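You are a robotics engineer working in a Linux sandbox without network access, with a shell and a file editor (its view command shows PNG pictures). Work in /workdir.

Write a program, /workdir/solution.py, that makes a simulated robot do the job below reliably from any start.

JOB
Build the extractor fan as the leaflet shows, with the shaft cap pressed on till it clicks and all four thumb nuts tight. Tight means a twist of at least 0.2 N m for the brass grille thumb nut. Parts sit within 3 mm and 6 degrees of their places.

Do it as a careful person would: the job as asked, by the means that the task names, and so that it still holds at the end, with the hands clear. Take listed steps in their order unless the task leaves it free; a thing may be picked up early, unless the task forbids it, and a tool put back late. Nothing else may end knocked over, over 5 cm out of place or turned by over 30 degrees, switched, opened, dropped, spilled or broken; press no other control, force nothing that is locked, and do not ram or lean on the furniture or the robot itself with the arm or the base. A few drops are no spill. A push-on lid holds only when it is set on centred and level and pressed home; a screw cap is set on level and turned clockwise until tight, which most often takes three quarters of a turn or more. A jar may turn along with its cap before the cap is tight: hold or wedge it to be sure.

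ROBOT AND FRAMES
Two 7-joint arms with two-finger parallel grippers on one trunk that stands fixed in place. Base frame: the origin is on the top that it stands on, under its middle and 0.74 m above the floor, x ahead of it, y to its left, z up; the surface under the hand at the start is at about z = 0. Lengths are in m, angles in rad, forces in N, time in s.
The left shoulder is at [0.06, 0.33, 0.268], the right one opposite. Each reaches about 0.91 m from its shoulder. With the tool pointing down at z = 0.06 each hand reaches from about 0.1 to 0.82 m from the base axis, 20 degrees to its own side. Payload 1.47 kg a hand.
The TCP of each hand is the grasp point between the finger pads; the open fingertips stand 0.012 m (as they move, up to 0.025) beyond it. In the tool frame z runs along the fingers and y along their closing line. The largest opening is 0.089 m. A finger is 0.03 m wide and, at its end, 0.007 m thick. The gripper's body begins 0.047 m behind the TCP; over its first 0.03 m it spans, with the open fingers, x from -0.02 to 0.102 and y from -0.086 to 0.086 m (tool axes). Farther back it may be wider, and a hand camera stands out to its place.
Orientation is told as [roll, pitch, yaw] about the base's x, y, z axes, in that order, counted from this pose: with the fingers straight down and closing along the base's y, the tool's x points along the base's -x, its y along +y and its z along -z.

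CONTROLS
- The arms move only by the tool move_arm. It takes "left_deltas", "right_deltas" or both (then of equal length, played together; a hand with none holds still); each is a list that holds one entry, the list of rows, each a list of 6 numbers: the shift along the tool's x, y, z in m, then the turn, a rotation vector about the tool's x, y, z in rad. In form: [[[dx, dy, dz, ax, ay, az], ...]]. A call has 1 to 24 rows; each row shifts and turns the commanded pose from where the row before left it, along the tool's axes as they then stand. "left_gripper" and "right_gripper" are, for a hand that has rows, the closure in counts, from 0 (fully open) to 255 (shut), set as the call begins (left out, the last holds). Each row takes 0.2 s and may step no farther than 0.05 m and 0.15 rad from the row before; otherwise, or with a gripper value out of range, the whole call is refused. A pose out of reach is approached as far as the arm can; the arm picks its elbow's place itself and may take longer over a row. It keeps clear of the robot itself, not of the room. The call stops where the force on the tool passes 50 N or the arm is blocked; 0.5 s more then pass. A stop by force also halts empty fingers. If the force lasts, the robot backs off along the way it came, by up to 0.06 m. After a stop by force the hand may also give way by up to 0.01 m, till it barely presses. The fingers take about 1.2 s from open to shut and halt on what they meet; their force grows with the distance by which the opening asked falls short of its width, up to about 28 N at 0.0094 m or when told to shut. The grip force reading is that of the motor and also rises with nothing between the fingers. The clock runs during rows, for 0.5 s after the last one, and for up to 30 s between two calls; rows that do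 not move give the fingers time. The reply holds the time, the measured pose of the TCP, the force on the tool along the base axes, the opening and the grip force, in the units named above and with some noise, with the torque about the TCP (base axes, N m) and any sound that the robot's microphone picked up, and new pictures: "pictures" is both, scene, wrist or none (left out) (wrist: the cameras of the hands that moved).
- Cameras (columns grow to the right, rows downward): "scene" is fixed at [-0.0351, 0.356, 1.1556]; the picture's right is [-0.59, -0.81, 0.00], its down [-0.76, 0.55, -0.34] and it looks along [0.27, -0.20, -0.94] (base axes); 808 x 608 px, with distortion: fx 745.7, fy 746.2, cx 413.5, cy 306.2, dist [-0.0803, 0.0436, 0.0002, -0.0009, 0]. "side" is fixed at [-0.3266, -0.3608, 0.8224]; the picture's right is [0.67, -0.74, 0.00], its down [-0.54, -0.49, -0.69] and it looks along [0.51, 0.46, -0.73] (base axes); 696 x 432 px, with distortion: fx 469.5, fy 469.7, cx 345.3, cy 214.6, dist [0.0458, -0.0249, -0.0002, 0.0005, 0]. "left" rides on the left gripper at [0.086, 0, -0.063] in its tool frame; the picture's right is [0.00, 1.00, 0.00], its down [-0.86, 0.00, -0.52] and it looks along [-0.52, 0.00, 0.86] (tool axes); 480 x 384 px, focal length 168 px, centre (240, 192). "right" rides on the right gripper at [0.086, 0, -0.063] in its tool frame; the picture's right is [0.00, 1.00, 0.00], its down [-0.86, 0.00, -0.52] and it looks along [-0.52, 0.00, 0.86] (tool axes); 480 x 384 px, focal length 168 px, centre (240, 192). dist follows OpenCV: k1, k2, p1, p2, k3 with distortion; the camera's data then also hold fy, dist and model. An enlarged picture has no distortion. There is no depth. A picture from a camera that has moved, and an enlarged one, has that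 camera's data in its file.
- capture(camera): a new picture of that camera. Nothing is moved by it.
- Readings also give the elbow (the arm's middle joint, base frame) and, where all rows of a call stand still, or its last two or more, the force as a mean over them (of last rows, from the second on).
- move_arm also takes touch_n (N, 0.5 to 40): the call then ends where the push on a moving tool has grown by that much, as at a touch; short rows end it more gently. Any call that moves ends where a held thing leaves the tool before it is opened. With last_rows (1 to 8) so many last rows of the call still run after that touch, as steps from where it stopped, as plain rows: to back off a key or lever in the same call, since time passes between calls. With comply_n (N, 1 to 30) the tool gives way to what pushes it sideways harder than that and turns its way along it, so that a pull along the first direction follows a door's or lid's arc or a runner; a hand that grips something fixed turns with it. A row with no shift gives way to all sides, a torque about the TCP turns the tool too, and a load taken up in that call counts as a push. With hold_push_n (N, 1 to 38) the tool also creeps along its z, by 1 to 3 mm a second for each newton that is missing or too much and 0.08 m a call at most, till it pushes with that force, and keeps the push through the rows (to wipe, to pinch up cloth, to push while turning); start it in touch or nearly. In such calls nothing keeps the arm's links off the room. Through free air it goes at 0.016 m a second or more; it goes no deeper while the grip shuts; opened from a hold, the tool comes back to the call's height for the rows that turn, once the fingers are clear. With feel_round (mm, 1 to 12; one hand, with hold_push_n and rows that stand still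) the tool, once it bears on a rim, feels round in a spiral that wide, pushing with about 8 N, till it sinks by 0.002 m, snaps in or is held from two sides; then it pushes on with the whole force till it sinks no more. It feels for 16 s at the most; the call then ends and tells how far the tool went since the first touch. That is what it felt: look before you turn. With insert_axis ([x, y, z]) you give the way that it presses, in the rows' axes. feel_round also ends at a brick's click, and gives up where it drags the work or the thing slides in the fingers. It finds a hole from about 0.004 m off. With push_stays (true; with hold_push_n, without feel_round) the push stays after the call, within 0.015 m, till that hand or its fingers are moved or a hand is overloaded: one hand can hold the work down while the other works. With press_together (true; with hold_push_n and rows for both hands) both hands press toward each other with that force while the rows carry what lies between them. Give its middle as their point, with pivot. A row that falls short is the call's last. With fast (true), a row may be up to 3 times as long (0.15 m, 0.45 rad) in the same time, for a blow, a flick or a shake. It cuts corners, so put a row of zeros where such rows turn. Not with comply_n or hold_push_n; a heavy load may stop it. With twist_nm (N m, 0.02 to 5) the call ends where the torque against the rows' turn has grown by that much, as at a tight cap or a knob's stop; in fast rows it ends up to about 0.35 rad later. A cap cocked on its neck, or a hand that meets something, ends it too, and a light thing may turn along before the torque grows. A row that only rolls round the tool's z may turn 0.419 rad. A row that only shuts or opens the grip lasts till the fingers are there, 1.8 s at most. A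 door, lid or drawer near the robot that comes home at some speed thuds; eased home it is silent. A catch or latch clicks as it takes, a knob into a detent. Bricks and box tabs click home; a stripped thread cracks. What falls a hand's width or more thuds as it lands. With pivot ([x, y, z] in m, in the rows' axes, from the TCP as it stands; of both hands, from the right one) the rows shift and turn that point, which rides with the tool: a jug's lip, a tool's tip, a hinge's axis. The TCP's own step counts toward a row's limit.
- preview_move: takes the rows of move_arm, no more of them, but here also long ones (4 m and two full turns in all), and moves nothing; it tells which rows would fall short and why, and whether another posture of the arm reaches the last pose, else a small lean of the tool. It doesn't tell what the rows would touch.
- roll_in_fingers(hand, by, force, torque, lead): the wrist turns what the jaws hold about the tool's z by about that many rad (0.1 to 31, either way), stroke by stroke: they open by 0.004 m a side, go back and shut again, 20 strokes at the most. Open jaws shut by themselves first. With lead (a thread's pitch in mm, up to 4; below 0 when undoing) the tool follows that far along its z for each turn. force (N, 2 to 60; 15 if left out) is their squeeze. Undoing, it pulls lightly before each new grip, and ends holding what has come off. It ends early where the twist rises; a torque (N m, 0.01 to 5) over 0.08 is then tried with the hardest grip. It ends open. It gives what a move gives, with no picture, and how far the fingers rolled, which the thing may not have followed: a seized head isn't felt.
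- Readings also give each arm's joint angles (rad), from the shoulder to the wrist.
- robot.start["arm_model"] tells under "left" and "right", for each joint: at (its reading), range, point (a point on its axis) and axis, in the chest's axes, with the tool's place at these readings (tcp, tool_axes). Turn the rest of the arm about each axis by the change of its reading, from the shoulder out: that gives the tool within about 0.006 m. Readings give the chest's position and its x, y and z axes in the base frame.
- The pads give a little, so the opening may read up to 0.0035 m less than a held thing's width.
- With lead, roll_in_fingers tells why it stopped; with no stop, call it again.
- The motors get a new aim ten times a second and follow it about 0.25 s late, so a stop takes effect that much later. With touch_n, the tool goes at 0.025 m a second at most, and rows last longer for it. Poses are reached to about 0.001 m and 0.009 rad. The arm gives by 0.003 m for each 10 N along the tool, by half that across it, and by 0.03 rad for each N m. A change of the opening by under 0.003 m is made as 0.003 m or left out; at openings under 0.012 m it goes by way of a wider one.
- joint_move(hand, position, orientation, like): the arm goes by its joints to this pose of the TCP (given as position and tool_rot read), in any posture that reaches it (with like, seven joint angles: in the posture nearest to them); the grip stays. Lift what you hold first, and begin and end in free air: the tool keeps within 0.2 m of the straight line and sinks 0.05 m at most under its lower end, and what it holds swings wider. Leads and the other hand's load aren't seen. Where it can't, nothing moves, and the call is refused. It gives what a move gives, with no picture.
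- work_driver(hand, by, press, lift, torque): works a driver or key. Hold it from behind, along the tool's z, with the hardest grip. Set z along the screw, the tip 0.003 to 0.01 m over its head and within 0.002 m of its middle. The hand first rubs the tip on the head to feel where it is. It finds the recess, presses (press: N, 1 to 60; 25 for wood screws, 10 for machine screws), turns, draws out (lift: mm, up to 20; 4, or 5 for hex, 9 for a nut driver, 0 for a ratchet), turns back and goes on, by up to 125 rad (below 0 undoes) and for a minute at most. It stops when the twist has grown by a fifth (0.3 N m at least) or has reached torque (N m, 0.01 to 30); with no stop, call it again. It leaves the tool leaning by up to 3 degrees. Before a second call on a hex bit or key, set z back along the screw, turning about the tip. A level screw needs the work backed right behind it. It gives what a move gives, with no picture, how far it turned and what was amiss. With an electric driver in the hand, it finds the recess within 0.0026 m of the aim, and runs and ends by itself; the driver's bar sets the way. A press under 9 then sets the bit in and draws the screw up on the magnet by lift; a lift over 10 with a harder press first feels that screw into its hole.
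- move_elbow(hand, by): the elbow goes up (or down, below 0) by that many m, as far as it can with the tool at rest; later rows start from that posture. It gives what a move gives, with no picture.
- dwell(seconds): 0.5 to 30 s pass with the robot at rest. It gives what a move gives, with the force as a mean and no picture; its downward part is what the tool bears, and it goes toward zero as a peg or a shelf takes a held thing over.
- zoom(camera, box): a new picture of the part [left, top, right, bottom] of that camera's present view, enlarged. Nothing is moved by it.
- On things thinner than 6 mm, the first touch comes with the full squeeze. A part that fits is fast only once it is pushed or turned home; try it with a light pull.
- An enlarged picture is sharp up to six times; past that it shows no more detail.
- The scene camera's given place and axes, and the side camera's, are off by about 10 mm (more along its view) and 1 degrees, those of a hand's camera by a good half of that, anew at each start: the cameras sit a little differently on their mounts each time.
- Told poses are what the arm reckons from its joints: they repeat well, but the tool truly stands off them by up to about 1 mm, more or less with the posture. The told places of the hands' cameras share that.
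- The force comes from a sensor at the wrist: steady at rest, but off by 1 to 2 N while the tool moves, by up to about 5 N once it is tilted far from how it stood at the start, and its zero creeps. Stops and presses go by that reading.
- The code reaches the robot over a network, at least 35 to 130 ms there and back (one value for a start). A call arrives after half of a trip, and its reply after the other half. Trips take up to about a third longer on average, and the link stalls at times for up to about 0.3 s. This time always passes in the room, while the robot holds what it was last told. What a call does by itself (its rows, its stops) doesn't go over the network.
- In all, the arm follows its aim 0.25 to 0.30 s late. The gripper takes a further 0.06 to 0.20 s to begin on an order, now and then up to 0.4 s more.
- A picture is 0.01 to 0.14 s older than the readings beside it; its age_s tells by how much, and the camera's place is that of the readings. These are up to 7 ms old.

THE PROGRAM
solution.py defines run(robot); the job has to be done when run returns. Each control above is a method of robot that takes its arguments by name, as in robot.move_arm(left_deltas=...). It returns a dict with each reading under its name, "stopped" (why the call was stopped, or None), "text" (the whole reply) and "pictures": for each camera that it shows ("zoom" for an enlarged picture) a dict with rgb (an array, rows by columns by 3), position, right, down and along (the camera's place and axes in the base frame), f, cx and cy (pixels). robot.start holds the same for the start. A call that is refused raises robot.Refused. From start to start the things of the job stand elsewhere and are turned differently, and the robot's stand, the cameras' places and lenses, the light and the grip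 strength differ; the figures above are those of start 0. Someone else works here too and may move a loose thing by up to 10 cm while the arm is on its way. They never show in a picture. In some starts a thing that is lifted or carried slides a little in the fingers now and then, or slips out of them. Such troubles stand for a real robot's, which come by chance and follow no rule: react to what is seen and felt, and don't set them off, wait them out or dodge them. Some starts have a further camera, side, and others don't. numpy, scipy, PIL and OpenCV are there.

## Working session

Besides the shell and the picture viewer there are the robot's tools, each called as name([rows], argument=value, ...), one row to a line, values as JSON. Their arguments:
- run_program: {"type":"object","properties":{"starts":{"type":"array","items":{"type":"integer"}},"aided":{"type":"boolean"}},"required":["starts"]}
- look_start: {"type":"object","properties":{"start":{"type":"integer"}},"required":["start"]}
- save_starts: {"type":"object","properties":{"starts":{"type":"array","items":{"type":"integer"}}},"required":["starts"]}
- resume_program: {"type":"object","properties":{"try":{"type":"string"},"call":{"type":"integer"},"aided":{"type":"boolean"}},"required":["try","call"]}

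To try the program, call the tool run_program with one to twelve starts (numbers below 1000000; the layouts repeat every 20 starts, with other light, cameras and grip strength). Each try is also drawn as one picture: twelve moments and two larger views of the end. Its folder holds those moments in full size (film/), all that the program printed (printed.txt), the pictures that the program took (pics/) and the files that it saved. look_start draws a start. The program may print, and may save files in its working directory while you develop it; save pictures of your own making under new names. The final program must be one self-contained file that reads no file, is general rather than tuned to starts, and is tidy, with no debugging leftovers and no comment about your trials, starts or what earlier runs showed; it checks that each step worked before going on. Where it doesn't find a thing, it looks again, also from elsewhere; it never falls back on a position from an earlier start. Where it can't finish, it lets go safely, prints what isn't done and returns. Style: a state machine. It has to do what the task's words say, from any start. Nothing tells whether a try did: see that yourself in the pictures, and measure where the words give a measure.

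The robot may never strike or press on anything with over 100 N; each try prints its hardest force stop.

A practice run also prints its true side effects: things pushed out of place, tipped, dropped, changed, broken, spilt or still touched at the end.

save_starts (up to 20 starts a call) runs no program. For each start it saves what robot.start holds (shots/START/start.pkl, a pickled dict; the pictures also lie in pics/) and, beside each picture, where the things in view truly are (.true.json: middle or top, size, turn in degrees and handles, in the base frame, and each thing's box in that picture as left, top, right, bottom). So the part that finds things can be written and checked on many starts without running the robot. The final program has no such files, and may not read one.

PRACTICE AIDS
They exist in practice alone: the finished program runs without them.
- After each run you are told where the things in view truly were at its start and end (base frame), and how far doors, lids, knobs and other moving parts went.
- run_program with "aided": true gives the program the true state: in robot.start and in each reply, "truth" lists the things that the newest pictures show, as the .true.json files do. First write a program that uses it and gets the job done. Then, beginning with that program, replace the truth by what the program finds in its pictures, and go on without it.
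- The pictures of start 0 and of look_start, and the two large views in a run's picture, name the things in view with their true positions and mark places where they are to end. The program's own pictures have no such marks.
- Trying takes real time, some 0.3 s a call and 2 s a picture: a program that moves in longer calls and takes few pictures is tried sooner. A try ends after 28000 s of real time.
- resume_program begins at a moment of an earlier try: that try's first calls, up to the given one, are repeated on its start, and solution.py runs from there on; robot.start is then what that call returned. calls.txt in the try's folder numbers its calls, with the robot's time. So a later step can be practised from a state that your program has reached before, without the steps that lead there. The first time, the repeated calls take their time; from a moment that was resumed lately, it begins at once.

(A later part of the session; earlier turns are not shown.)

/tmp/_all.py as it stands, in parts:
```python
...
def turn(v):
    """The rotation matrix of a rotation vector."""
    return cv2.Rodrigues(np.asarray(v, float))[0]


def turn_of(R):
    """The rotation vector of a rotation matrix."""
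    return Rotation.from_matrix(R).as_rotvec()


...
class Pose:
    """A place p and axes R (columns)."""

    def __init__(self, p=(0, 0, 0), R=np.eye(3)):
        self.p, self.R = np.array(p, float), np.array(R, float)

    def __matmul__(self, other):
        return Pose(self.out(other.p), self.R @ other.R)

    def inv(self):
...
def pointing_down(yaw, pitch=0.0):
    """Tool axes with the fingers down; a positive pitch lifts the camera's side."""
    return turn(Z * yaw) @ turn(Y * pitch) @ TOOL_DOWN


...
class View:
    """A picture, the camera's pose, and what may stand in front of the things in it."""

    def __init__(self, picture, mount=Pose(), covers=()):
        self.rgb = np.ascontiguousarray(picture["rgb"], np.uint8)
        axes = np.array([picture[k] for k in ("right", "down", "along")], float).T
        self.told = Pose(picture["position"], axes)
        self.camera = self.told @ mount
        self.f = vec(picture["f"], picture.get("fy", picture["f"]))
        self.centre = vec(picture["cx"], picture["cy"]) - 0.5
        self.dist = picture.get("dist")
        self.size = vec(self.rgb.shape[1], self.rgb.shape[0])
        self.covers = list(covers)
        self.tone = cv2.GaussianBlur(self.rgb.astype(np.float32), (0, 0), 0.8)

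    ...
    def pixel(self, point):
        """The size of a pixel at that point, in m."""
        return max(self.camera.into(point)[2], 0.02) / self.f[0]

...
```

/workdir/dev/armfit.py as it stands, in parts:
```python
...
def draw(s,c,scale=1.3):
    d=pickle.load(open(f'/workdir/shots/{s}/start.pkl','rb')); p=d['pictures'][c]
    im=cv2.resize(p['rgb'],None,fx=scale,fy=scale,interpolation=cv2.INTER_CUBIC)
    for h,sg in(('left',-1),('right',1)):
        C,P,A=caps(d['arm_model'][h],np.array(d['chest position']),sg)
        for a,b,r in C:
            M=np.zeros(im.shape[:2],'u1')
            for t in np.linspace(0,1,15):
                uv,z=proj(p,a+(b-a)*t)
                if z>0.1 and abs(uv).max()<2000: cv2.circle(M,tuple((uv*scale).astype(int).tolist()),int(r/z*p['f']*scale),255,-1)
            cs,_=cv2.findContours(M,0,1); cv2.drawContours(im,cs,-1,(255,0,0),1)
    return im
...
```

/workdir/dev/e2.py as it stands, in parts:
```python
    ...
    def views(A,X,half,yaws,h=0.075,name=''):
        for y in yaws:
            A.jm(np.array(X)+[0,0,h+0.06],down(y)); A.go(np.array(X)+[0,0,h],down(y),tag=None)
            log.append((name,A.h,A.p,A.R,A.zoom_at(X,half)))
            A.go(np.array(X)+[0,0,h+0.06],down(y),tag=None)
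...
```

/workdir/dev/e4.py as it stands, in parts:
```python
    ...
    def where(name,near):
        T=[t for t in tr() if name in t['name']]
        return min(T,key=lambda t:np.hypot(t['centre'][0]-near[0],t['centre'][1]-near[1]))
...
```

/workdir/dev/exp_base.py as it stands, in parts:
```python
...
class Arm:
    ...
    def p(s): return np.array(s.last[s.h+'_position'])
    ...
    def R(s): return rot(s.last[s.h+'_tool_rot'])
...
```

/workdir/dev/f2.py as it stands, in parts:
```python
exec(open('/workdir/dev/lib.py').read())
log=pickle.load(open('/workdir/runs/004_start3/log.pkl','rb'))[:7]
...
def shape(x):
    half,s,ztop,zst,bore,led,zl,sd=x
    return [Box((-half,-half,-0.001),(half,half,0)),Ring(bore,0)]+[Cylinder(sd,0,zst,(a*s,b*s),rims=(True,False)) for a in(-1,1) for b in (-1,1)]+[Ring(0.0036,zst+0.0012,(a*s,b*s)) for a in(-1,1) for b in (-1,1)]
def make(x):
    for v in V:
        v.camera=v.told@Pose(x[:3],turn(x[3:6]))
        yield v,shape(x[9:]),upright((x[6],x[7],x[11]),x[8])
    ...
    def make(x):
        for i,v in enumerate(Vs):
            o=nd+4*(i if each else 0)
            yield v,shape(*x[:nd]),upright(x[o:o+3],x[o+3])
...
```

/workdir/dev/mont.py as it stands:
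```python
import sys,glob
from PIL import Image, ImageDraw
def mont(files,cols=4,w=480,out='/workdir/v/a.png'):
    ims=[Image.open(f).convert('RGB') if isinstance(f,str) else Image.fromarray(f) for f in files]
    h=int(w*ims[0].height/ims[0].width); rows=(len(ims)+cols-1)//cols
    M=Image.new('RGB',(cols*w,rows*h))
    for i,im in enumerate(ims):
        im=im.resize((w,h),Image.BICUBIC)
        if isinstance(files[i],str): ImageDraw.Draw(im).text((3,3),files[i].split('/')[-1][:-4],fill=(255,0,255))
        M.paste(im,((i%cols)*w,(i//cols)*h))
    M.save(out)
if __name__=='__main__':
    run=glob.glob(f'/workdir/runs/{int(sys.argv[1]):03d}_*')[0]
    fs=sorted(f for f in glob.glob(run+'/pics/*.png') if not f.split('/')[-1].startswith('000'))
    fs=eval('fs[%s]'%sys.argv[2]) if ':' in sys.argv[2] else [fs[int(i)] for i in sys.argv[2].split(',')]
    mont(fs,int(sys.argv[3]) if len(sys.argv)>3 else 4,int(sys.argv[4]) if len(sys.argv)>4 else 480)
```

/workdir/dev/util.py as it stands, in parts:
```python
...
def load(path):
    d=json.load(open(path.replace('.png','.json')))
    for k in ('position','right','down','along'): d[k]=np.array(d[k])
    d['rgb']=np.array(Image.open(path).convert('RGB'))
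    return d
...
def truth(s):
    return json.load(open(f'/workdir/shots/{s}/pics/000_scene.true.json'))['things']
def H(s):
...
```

```bash
cd /workdir && cp -r src src_old && cat > src/00_head.py <<'E'
"""Builds the extractor fan that the leaflet shows.

The hand cameras are calibrated on the fan's frame, the bench is searched for the parts, and a
state machine (class Job) then picks, fits and checks them one by one in the leaflet's order.
Lengths are in m, angles in rad, forces in N. A part's origin is the middle of its underside.
"""

import functools
import itertools
from collections import namedtuple
from dataclasses import dataclass

import cv2
import numpy as np
from scipy.optimize import least_squares
from scipy.spatial.transform import Rotation
E
cat > src/10_geometry.py <<'E'
# ---------------------------------------------------------------- geometry

X, Y, Z = np.eye(3)
TOOL_DOWN = np.diag([-1.0, 1.0, -1.0])
norm = np.linalg.norm


def vec(*v):
    return np.array(v, float)


def unit(v):
    return v / np.maximum(norm(v, axis=-1, keepdims=True), 1e-12)


def flat(v):
    return v * (1, 1, 0)


def heading(a):
    return vec(np.cos(a), np.sin(a), 0)


def angle(a, b):
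    return float(np.arccos(np.clip(unit(a) @ unit(b), -1, 1)))


def wrap(a, period=2 * np.pi):
    return (a + period / 2) % period - period / 2


def around(count):
    return np.arange(count) * 2 * np.pi / count


def turn(v):
    """The rotation matrix of a rotation vector."""
    return cv2.Rodrigues(np.asarray(v, float))[0]


def turn_of(R):
    """The rotation vector of a rotation matrix."""
    return Rotation.from_matrix(R).as_rotvec()


def tipping(a, b):
    """The rotation vector of the shortest turn from direction a to direction b."""
    axis = np.cross(a, b)
    if norm(axis) < 1e-9:
        axis = np.cross(a, X if abs(a[0]) < 0.9 else Y)
    return unit(axis) * angle(a, b)


class Pose:
    """A place p and axes R (columns)."""

    def __init__(self, p=(0, 0, 0), R=np.eye(3)):
        self.p, self.R = np.array(p, float), np.array(R, float)

    def __matmul__(self, other):
        return Pose(self.out(other.p), self.R @ other.R)

    def inv(self):
        return Pose(-self.p @ self.R, self.R.T)

    def out(self, points):
        return np.asarray(points, float) @ self.R.T + self.p

    def into(self, points):
        return (np.asarray(points, float) - self.p) @ self.R

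    def shifted(self, d):
        return Pose(self.p + d, self.R)

    def turned(self, v, about=None):
        about = self.p if about is None else about
        return Pose(about + turn(v) @ (self.p - about), turn(v) @ self.R)

    def towards(self, other, share):
        step = turn_of(other.R @ self.R.T)
        return Pose(self.p + share * (other.p - self.p), turn(share * step) @ self.R)

    def turn_to(self, other):
        return float(norm(turn_of(self.R.T @ other.R)))

    @property
    def axis(self):
        return self.R[:, 2]

    @property
    def yaw(self):
        return float(np.arctan2(self.R[1, 0], self.R[0, 0]))

    @property
    def tilt(self):
        return angle(self.axis, Z)


def upright(p, yaw=0.0):
    return Pose(p, turn(Z * yaw))


def pointing_down(yaw, pitch=0.0):
    """Tool axes with the fingers down; a positive pitch lifts the camera's side."""
    return turn(Z * yaw) @ turn(Y * pitch) @ TOOL_DOWN


# ---------------------------------------------------------------- solids
# Each solid gives its edges as seen from an eye (rows of point and tangent), tells which
# points it hides from that eye, and gives the distance of points from it.

def ring(centre, r, step, u=X, v=Y):
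    a = around(int(np.clip(2 * np.pi * r / step, 12, 160)))[:, None]
    return np.hstack([centre + r * (np.cos(a) * u + np.sin(a) * v), np.cos(a) * v - np.sin(a) * u])


def line(a, b, step):
    n = int(min(norm(b - a) / step, 60))
    t = ((np.arange(n) + 0.5) / max(n, 1))[:, None]
    return np.hstack([a + t * (b - a), np.tile(unit(b - a), (n, 1))])


def crossing(o, d, r):
    """The range of t over which o + t d lies within r of the origin; empty if it never does."""
    a = (d ** 2).sum(-1) + 1e-15
    b = (d * o).sum(-1) / a
    half = np.sqrt(np.maximum(b * b - ((o ** 2).sum(-1) - r ** 2) / a, 0))
    return np.maximum(-b - half, 0), np.minimum(half - b, 1)


def beyond(excess):
    """The signed distance from a solid, given how far a point lies past each of its bounds."""
    return norm(np.maximum(excess, 0), axis=-1) + np.minimum(excess.max(-1), 0)


class Cylinder:
    def __init__(self, diameter, z0, z1, at=(0, 0), rims=(True, True)):
        self.r, self.ends, self.rims = diameter / 2, vec(z0, z1), list(rims)
        self.c = vec(at[0], at[1], 0)
        self.points = np.vstack([ring(self.c + Z * z, self.r, 0.004)[:, :3] for z in self.ends])

    def edges(self, eye, step):
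        found = [ring(self.c + Z * z, self.r, step) for z in self.ends[self.rims]]
        d = flat(eye - self.c)
        for sign in (-1, 1) if norm(d) > 1.05 * self.r else ():
            a = np.arctan2(d[1], d[0]) + sign * np.arccos(self.r / norm(d))
            foot = self.c + self.r * heading(a)
            found.append(line(foot + Z * self.ends[0], foot + Z * self.ends[1], step))
        return found

    def hides(self, eye, points, grow):
        o, d = eye - self.c, points - eye
        first, last = crossing(o[:2], d[:, :2], self.r + grow)
        t = (self.ends + (-grow, grow) - o[2])[:, None] / (d[:, 2] + 1e-15)
        return np.maximum(first, t.min(0)) < np.minimum(last, t.max(0))

    def distance(self, points):
        radial = norm((points - self.c)[:, :2], axis=1) - self.r
        axial = np.maximum(self.ends[0] - points[:, 2], points[:, 2] - self.ends[1])
        return beyond(np.stack([radial, axial], 1))


class Box:
    def __init__(self, low, high, frame=Pose()):
        self.ends, self.frame = np.sort([low, high], axis=0), frame
        corners = frame.out(list(itertools.product(*self.ends.T)))
        self.lines = [(corners[i], corners[i | bit]) for i in range(8) for bit in (1, 2, 4)
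                      if not i & bit]
        self.points = np.vstack([corners] + [e[:, :3] for e in self.edges(None, 0.006)])

    def edges(self, eye, step):
        return [line(a, b, step) for a, b in self.lines]

    def hides(self, eye, points, grow):
        d = (points - eye) @ self.frame.R + 1e-15
        t = (self.ends + [[-grow], [grow]] - self.frame.into(eye))[:, None] / d
        return np.maximum(t.min(0).max(1), 0) < np.minimum(t.max(0).min(1), 1)

    def distance(self, points):
        local = self.frame.into(points)
        return beyond(np.maximum(self.ends[0] - local, local - self.ends[1]))


class Dome:
    """A flattened ball on the part's axis."""

    def __init__(self, diameter, z, rise):
        self.c, self.size = Z * z, vec(diameter / 2, diameter / 2, rise)
        self.points = vec(self.c + Z * rise)

    def edges(self, eye, step):
        o = (eye - self.c) / self.size
        axes = turn(tipping(Z, o)).T
        rim = ring(o / (o @ o), np.sqrt(1 - 1 / (o @ o)), step / self.size[0], axes[0], axes[1])
        return [np.hstack([self.c + rim[:, :3] * self.size, unit(rim[:, 3:] * self.size)])]

    def hides(self, eye, points, grow):
        size = self.size + grow
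        return np.less(*crossing((eye - self.c) / size, (points - eye) / size, 1))

    def distance(self, points):
        d = points - self.c
        return norm(d, axis=1) * (1 - 1 / (norm(d / self.size, axis=1) + 1e-9))


class Mouth:
    """The rim of a hole: an edge that hides nothing."""

    def __init__(self, diameter, z, at=(0, 0)):
        self.c, self.r = vec(at[0], at[1], z), diameter / 2
        self.points = np.zeros((0, 3))

    def edges(self, eye, step):
        return [ring(self.c, self.r, step)]

    def hides(self, eye, points, grow):
        return np.zeros(len(points), bool)

    def distance(self, points):
        return np.ones(len(points))


class Balls:
    def __init__(self, centres, radii):
        self.points, self.radii = centres, radii

    def hides(self, eye, points, grow):
        o = (eye - self.points)[:, None]
        return np.less(*crossing(o, points - eye, self.radii[:, None] + grow)).any(0)

    def distance(self, points):
        return (norm(points[:, None] - self.points, axis=2) - self.radii).min(1)


class Shape:
    """Solids that form one rigid body."""

    def __init__(self, *solids):
        self.solids = solids
        self.points = np.vstack([s.points for s in solids])
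        self.centre = (self.points.min(0) + self.points.max(0)) / 2
        self.radius = norm(self.points - self.centre, axis=1).max()

    def edges(self, eye, step):
        return np.vstack([e for s in self.solids for e in s.edges(eye, step)])

    def hides(self, eye, points, grow=0.0):
        return np.any([s.hides(eye, points, grow) for s in self.solids], axis=0)

    def distance(self, points):
        return np.min([s.distance(points) for s in self.solids], axis=0)


class Thing:
    """A shape at a pose; kind is set if it is one of the fan's parts."""

    def __init__(self, shape, pose=Pose(), kind=None):
        self.shape, self.pose, self.kind = shape, pose, kind

    def at(self, pose):
        return Thing(self.shape, pose, self.kind)

    @property
    def middle(self):
        return self.pose.out(self.shape.centre)

    @property
    def points(self):
        return self.pose.out(self.shape.points)

    @property
    def foot(self):
        return self.points[:, 2].min()

    def hides(self, eye, points, grow=0.0):
        return self.shape.hides(self.pose.into(eye), self.pose.into(points), grow)

    def distance(self, points):
        return self.shape.distance(self.pose.into(points))

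    def gap(self, other, enough=0.03):
        """The distance to another thing, or enough if it is more than that."""
        least = enough
        for a, b in ((self, other), (other, self)):
            if norm(a.middle - b.middle) < a.shape.radius + b.shape.radius + enough:
                points = a.points
                points = points[norm(points - b.middle, axis=1) < b.shape.radius + enough]
                least = min(least, b.distance(points).min(initial=enough))
        return least
E
cat > src/20_parts.py <<'E'
# ---------------------------------------------------------------- the fan and the bench

STUDS = [vec(a, b, 0) * 0.058 for a, b in ((1, 1), (-1, 1), (-1, -1), (1, -1))]
MAT_TOP = 0.009
PLATE_TOP = 0.036       # this and all heights of the build count from the frame's underside
STUD_TIP = 0.142
SHAFT_TIP = 0.111


@dataclass(eq=False)
class Kind:
    """One sort of part: its shape, how it is held, and where it goes."""

    name: str
    shape: Shape
    colour: str
    width: float            # across the fingers
    tips: float             # height of the fingertips on the part, in a straight grip
    pinch: float            # height of the middle of what the pads bear on
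    seat: float             # its height in the finished fan
    entry: float            # its height where it first meets what it slips on to
    sides: int = 0          # the ways in which it can be gripped and fitted; 0 if it is round
    repeats: int = 0        # how often its look repeats in a turn; 0 if it is round
    count: int = 1
    squeeze: float = 0.0    # the opening that holds it; 0 is the full grip
    settles: float = 0.15   # the lean from which it falls back upright
    either_end: bool = False

    def at(self, pose):
        return Thing(self.shape, pose, self)


def spoke(a):
    return Pose(R=turn(Z * a))


def blade(a):
    return Box((0.012, -0.012, -0.001), (0.047, 0.012, 0.001),
               Pose(Z * 0.0065, turn(Z * a) @ turn(X * 0.45)))


FRAME = Shape(
    Box((-0.075, -0.075, PLATE_TOP - 0.004), (0.075, 0.075, PLATE_TOP)), Mouth(0.102, PLATE_TOP),
    *[Cylinder(0.006, PLATE_TOP, STUD_TIP - 0.0012, s, (False, False)) for s in STUDS],
    *[Mouth(0.0036, STUD_TIP, s) for s in STUDS])
FRAME_BULK = Shape(
    *[Box((0.051, -0.075, 0), (0.075, 0.075, PLATE_TOP), spoke(a)) for a in around(4)],
    *[Box((0.051, -0.02, 0), (0.07, 0.02, PLATE_TOP), spoke(a + np.pi / 4)) for a in around(4)],
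    *[Box((0.07, -0.03, 0), (0.095, 0.03, 0.02), spoke(a)) for a in around(4)],
    *[Cylinder(0.006, PLATE_TOP, STUD_TIP, s) for s in STUDS])

FLAP = Kind("flap", Shape(
    Cylinder(0.098, 0, 0.003), Box((-0.006, -0.0165, 0.003), (0.006, 0.0165, 0.021))),
    "red", width=0.012, tips=0.006, pinch=0.014, seat=0.010, entry=PLATE_TOP, sides=2, repeats=2)
GROMMET = Kind("grommet", Shape(Cylinder(0.016, 0, 0.012), Mouth(0.0068, 0), Mouth(0.0068, 0.012)),
               "black", width=0.016, tips=0.0025, pinch=0.006, seat=PLATE_TOP, entry=STUD_TIP,
               count=4, squeeze=0.0148, settles=0.45, either_end=True)
MOTOR = Kind("motor", Shape(
    Cylinder(0.044, 0, 0.039), Cylinder(0.006, 0.039, 0.0738, rims=(False, False)),
    Mouth(0.0036, 0.075),
    *[Box((0.02, -0.005, 0.012), (0.075, 0.005, 0.016), spoke(a + np.pi / 4)) for a in around(4)],
    *[Cylinder(0.017, 0.012, 0.016, s) for s in STUDS], *[Mouth(0.0082, 0.016, s) for s in STUDS]),
    "blue", width=0.044, tips=0.019, pinch=0.029, seat=PLATE_TOP, entry=STUD_TIP - 0.012,
    sides=4, repeats=4)
IMPELLER = Kind("impeller", Shape(
    Cylinder(0.026, 0, 0.026), Mouth(0.008, 0.026), *[blade(a) for a in around(7)]),
    "yellow", width=0.026, tips=0.016, pinch=0.021, seat=0.078, entry=SHAFT_TIP, repeats=7)
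CAP = Kind("cap", Shape(Cylinder(0.018, 0, 0.012), Dome(0.018, 0.012, 0.003), Mouth(0.007, 0)),
           "green", width=0.018, tips=0.004, pinch=0.007, seat=0.105, entry=SHAFT_TIP, settles=0.4)
SLEEVE = Kind("sleeve", Shape(Cylinder(0.013, 0, 0.072), Mouth(0.0068, 0), Mouth(0.0068, 0.072)),
              "cream", width=0.013, tips=0.047, pinch=0.058, seat=0.052, entry=STUD_TIP, count=4,
              settles=0.0, either_end=True)
GRILLE = Kind("grille", Shape(
    Box((-0.075, -0.075, 0), (0.075, 0.075, 0.004)), *[Mouth(0.0075, 0.004, s) for s in STUDS],
    Box((-0.017, -0.017, 0.004), (0.017, 0.017, 0.02))),
    "white", width=0.034, tips=0.007, pinch=0.013, seat=0.124, entry=STUD_TIP, sides=4, repeats=4)
NUT = Kind("nut", Shape(Cylinder(0.014, 0, 0.004), Cylinder(0.0257, 0.004, 0.014),
                        Mouth(0.007, 0), Mouth(0.008, 0.014)),
           "brass", width=0.025, tips=0.004, pinch=0.009, seat=0.129, entry=STUD_TIP, count=4,
           settles=0.35)
LEAFLET_ORDER = (FLAP, GROMMET, MOTOR, IMPELLER, CAP, SLEEVE, GRILLE, NUT)

# The bench's fixtures, counted from the point of its top under the frame.
MAT = Box((-0.135, -0.39, -0.02), (0.195, 0.39, MAT_TOP))
TOP = Box((-0.405, -0.68, -0.04), (0.405, 0.68, 0))
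WALLS = (Box((0.405, -1, -0.1), (0.7, 1, 1.5)), Box((-0.8, 0.695, -0.1), (0.5, 1, 1.5)),
         Box((-0.8, -1, -0.1), (0.5, -0.695, 1.5)))
LEAFLET = Box((0, -0.215, 0), (0.1, 0.215, 0.3), Pose(X * 0.21, turn(Y * 0.5)))
MAST = Shape(Cylinder(0.095, 0, 0.05), Box((-0.09, -0.027, 0.05), (0.05, 0.027, 0.08)),
             Cylinder(0.045, 0.05, 1.2, (-0.02, 0)))
E
cat > src/30_vision.py <<'E'
# ---------------------------------------------------------------- pictures

class View:
    """A picture, the camera's pose, and what may stand in front of the things in it."""

    def __init__(self, picture, mount=Pose(), covers=(), gains=1.0):
        self.rgb = np.ascontiguousarray(picture["rgb"], np.uint8)
        axes = np.array([picture[k] for k in ("right", "down", "along")], float).T
        self.told = Pose(picture["position"], axes)
        self.camera = self.told @ mount
        self.f = vec(picture["f"], picture.get("fy", picture["f"]))
        self.centre = vec(picture["cx"], picture["cy"]) - 0.5
        self.dist = picture.get("dist")
        self.size = vec(self.rgb.shape[1], self.rgb.shape[0])
        self.covers = list(covers)
        self.tone = cv2.GaussianBlur((self.rgb * gains).astype(np.float32), (0, 0), 0.8)

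    def project(self, points):
        c = self.camera.into(points)
        xy = c[..., :2] / np.maximum(c[..., 2:], 1e-4)
        if self.dist is not None:
            r2 = np.minimum((xy ** 2).sum(-1, keepdims=True), 2.5)
            xy = xy * (1 + self.dist[0] * r2 + self.dist[1] * r2 ** 2)
        return xy * self.f + self.centre

    def rays(self, uv):
        """The directions through pixels of a picture without distortion."""
        xy = (np.asarray(uv, float) - self.centre) / self.f
        return unit(np.insert(xy, 2, 1, axis=-1) @ self.camera.R.T)

    def on_level(self, uv, z):
        ray = self.rays(uv)
        return self.camera.p + ray * (z - self.camera.p[2]) / np.minimum(ray[..., 2:], -1e-3)

    def pixel(self, point):
        """The size of a pixel at that point, in m."""
        return max(self.camera.into(point)[2], 0.02) / self.f[0]

    def shows(self, points, margin=3):
        uv = self.project(points)
        seen = ((uv > margin) & (uv < self.size - 1 - margin)).all(-1)
        for cover in self.covers:
            seen[seen] = ~cover.hides(self.camera.p, points[seen], 0.0007)
        return seen

    def outline(self, thing, spacing=5):
        """The edge points of a thing that should show, and their tangents (base frame)."""
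        eye = thing.pose.into(self.camera.p)
        edges = thing.shape.edges(eye, spacing * self.pixel(thing.middle))
        towards = unit(eye - edges[:, :3])
        keep = ~thing.shape.hides(eye, edges[:, :3] + 0.0006 * towards, -0.0001)
        keep &= np.abs((towards * edges[:, 3:]).sum(1)) < 0.97
        points, tangents = thing.pose.out(edges[keep, :3]), edges[keep, 3:] @ thing.pose.R.T
        seen = self.shows(points)
        return points[seen], tangents[seen]

    def find_edges(self, points, tangents, reach):
        """Looks across the outline for the likeliest edge within reach of each point.

        Gives the direction of each search, how far along it the edge lies, and its clearness.
        """
        uv = self.project(points)
        along = unit(self.project(points + 1e-4 * tangents) - uv)
        across = along[:, ::-1] * (1, -1)
        slant = np.stack([((self.project(points + 1e-4 * d) - uv) * across).sum(1) / 1e-4
                          for d in (X, Y, Z)], 1)
        reach = max(reach / self.pixel(points.mean(0)), 2.0)
        step = max(0.5, reach / 14)
        offsets = np.arange(-reach - 2 * step, reach + 2.5 * step, step)
        at = uv[:, None] + across[:, None] * offsets[:, None]
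        tone = sum(sample(self.tone, at + k * along[:, None]) for k in (-1.5, 0, 1.5)) / 3
        level = tone.mean((1, 2))[:, None] + 20
        slope = norm(np.gradient(tone, axis=1), axis=2) / level / min(step, 1.5)
        a, b, c = slope[:, :-2], slope[:, 1:-1], slope[:, 2:]
        clearness = np.where((b >= a) & (b > c), b ** 2 / (b ** 2 + 0.04 ** 2), 0)
        i, k = np.arange(len(uv)), (clearness * np.exp(-(offsets[1:-1] / reach) ** 2)).argmax(1)
        fine = 0.5 * (a - c)[i, k] / np.minimum((a - 2 * b + c)[i, k], -1e-9)
        found = offsets[k + 1] + step * np.clip(fine, -1, 1)
        return unit(slant), found / norm(slant, axis=1), clearness[i, k]


def sample(image, uv):
    uv = np.clip(uv, -10, 4000).astype(np.float32)
    return cv2.remap(image, uv[..., 0], uv[..., 1], cv2.INTER_LINEAR,
                     borderMode=cv2.BORDER_REPLICATE)


# ---------------------------------------------------------------- fitting shapes to pictures

Fit = namedtuple("Fit", "thing score")


def leeway(shift, swing, axes=np.eye(3)):
    """How far a pose may be off along and about these axes: its columns are such errors."""
    return np.kron(np.eye(2), axes) * np.r_[np.broadcast_to(shift, 3), np.broadcast_to(swing, 3)]


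def fit_edges(views, guess, free, reach):
    """Moves a thing, within its leeway, till its outline lies on the edges in the views."""
    x, thing, pivot = np.zeros(6), guess, guess.middle
    for reach in np.r_[np.geomspace(reach, 0.0006, 6), 0.0005]:
        rows, offsets, weights, scales = [], [], [], []
        for view in views:
            points, tangents = view.outline(thing)
            if len(points) < 4:
                continue
            across, offset, clearness = view.find_edges(points, tangents, reach)
            pixel = view.pixel(pivot)
            rows.append(np.hstack([across, np.cross(points - thing.middle, across)]) @ free)
            offsets.append(offset)
            noise = np.hypot(0.5 * pixel, 0.0001 + reach / 8)
            weights.append(clearness * min(1, 60 / len(points)) / noise ** 2)
            scales.append(np.full(len(points), max(reach / 3, 0.7 * pixel)))
        if not rows:
            return Fit(guess, 0.0)
        J, offset, weight, scale = map(np.concatenate, (rows, offsets, weights, scales))
        step = np.zeros(6)
        for strictness in (0.3, 1, 1, 1):
            w = weight / (1 + ((offset - J @ step) / scale) ** 2) ** strictness
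            step = np.linalg.solve(J.T @ (J * w[:, None]) + np.eye(6), J.T @ (w * offset) - x)
        x += step
        twist = free @ x
        thing = guess.at(guess.pose.turned(twist[3:], pivot).shifted(twist[:3]))
    return Fit(thing, edge_score(views, thing))


def edge_score(views, thing):
    """The share of a thing's outline that lies on clear edges."""
    marks = []
    for view in views:
        points, tangents = view.outline(thing)
        if len(points) >= 4:
            near = np.hypot(0.00035, 0.9 * view.pixel(thing.middle))
            _, offset, clearness = view.find_edges(points, tangents, 1.5 * near)
            marks.append(np.sqrt(clearness) * np.exp(-0.5 * (offset / near) ** 2))
    return float(np.concatenate(marks).mean()) if marks else 0.0
E
cat > dev/lib.py <<'E'
import glob,sys,os,pickle,json,time
_src=''.join(open(f).read()+'\n\n' for f in sorted(glob.glob('/workdir/src/*.py')))
open('/tmp/_all.py','w').write(_src)
exec(compile(_src,'/tmp/_all.py','exec'))
from PIL import Image
sys.path.insert(0,'/workdir/dev')
from mont import mont
np.set_printoptions(precision=4,suppress=True,linewidth=200)
def draw(v,things,scale=2,text='',gamma=0.7,spacing=5):
    im=cv2.resize(v.rgb,None,fx=scale,fy=scale,interpolation=cv2.INTER_CUBIC)
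    im=np.clip(255*(im/255.)**gamma,0,255).astype('u1')
    for t in things:
        for u in v.project(v.outline(t,spacing)[0]):
            cv2.circle(im,tuple(np.round(((u+0.5)*scale-0.5)*8).astype(int).tolist()),10,(255,0,255),-1,cv2.LINE_AA,3)
    if text: cv2.putText(im,text,(5,16*scale),0,0.5*scale,(0,255,255),scale)
    return im
def dimfit(make,x0,steps,reaches=(12,8,6,4,3,2,2,1.5,1.5),free=None,verbose=True):
    """make(x)-> list of (view,thing). reach in px."""
    from scipy.spatial import cKDTree
    x=np.array(x0,float); free=list(range(len(x))) if free is None else free
    for reach in reaches:
        obs=[]
        for v,t in make(x):
            P,T=v.outline(t)
            if len(P)<4: obs.append(None); continue
            px=v.pixel(t.middle); n,off,w=v.find_edges(P,T,reach*px)
            obs.append((P,n,off/px,w,t.pose.into(P),T@t.pose.R,px,v.camera))
        def res(x):
            out=[]
            for (v,t),o in zip(make(x),obs):
                if o is None: continue
                al=t.shape.edges(t.pose.into(v.camera.p),o[6])
                _,i=cKDTree(np.hstack([al[:,:3],al[:,3:]*0.02])).query(np.hstack([o[4],o[5]*0.02]))
                a=al[i]; P=a[:,:3]+a[:,3:]*((o[4]-a[:,:3])*a[:,3:]).sum(1,keepdims=True)
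                P=o[7].out(v.camera.into(t.pose.out(P)))
                out.append(((P-o[0])*o[1]).sum(1)/o[6])
            return np.concatenate(out)
        E=np.eye(len(x))
        J=np.stack([(res(x+E[k]*steps[k])-res(x-E[k]*steps[k]))/(2*steps[k]) for k in free],1)
        off=np.concatenate([o[2] for o in obs if o]); w=np.concatenate([o[3] for o in obs if o]); d=np.zeros(len(free))
        for it in range(6):
            r=off-J@d; W=w/(1+(r/(reach/3))**2)**(1 if it else 0.3)
            A=J.T@(J*W[:,None])+np.diag(1/(np.array(steps)[free]*20)**2); d=np.linalg.solve(A,J.T@(W*off))
        x[free]+=d
    if verbose: print('rms',np.sqrt((W*r*r).sum()/W.sum()).round(2),'inl',(w*(abs(r)<1)).mean().round(2),len(r))
    return x
def start(s): return pickle.load(open(f'/workdir/shots/{s}/start.pkl','rb'))
def truth(s): return json.load(open(f'/workdir/shots/{s}/pics/000_scene.true.json'))['things']
def frame_xy(s):
    T=[]
    for c in ('scene','side','left','right'):
        f=f'/workdir/shots/{s}/pics/000_{c}.true.json'
        if os.path.exists(f): T+=json.load(open(f))['things']
    sl=np.unique(np.array([t['centre'] for t in T if 'sleeve' in t['name']]),axis=0)
    return np.r_[(sl.min(0)+sl.max(0))[:2]/2+[0.055,0],0]
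E
python3 - <<'E'
exec(open('/workdir/dev/lib.py').read())
ims=[]
for s,c in ((0,'side'),(4,'side'),(5,'side'),(6,'side'),(2,'side'),(1,'side')):
    v=View(start(s)['pictures'][c]); H=frame_xy(s)
    f=fit_edges([v],Thing(FRAME,upright(H+Z*MAT_TOP)),leeway(0.02,0.0001),0.02)
    d=f.thing.pose.p-H-Z*MAT_TOP; v.camera=v.camera.shifted(-d); print(s,d,f.score)
    B=upright(H)
    ims.append(draw(v,[Thing(FRAME_BULK,upright(H+Z*MAT_TOP)),Thing(Shape(MAT),B),Thing(Shape(TOP),B),Thing(Shape(LEAFLET),B),Thing(MAST)],2,spacing=3))
mont(ims,2,960)
E
```

```text
0 [ 0.     -0.0045 -0.0113] 0.8236532002624528
4 [ 0.0086 -0.0016 -0.0047] 0.8465103083890309
5 [-0.0007  0.0018  0.0093] 0.8589982086047142
6 [ 0.0009  0.0165 -0.0083] 0.8120048283723924
2 [-0.0058  0.0019 -0.0081] 0.39492889513915685
1 [ 0.0089  0.0081 -0.01  ] 0.7725733516850389
```

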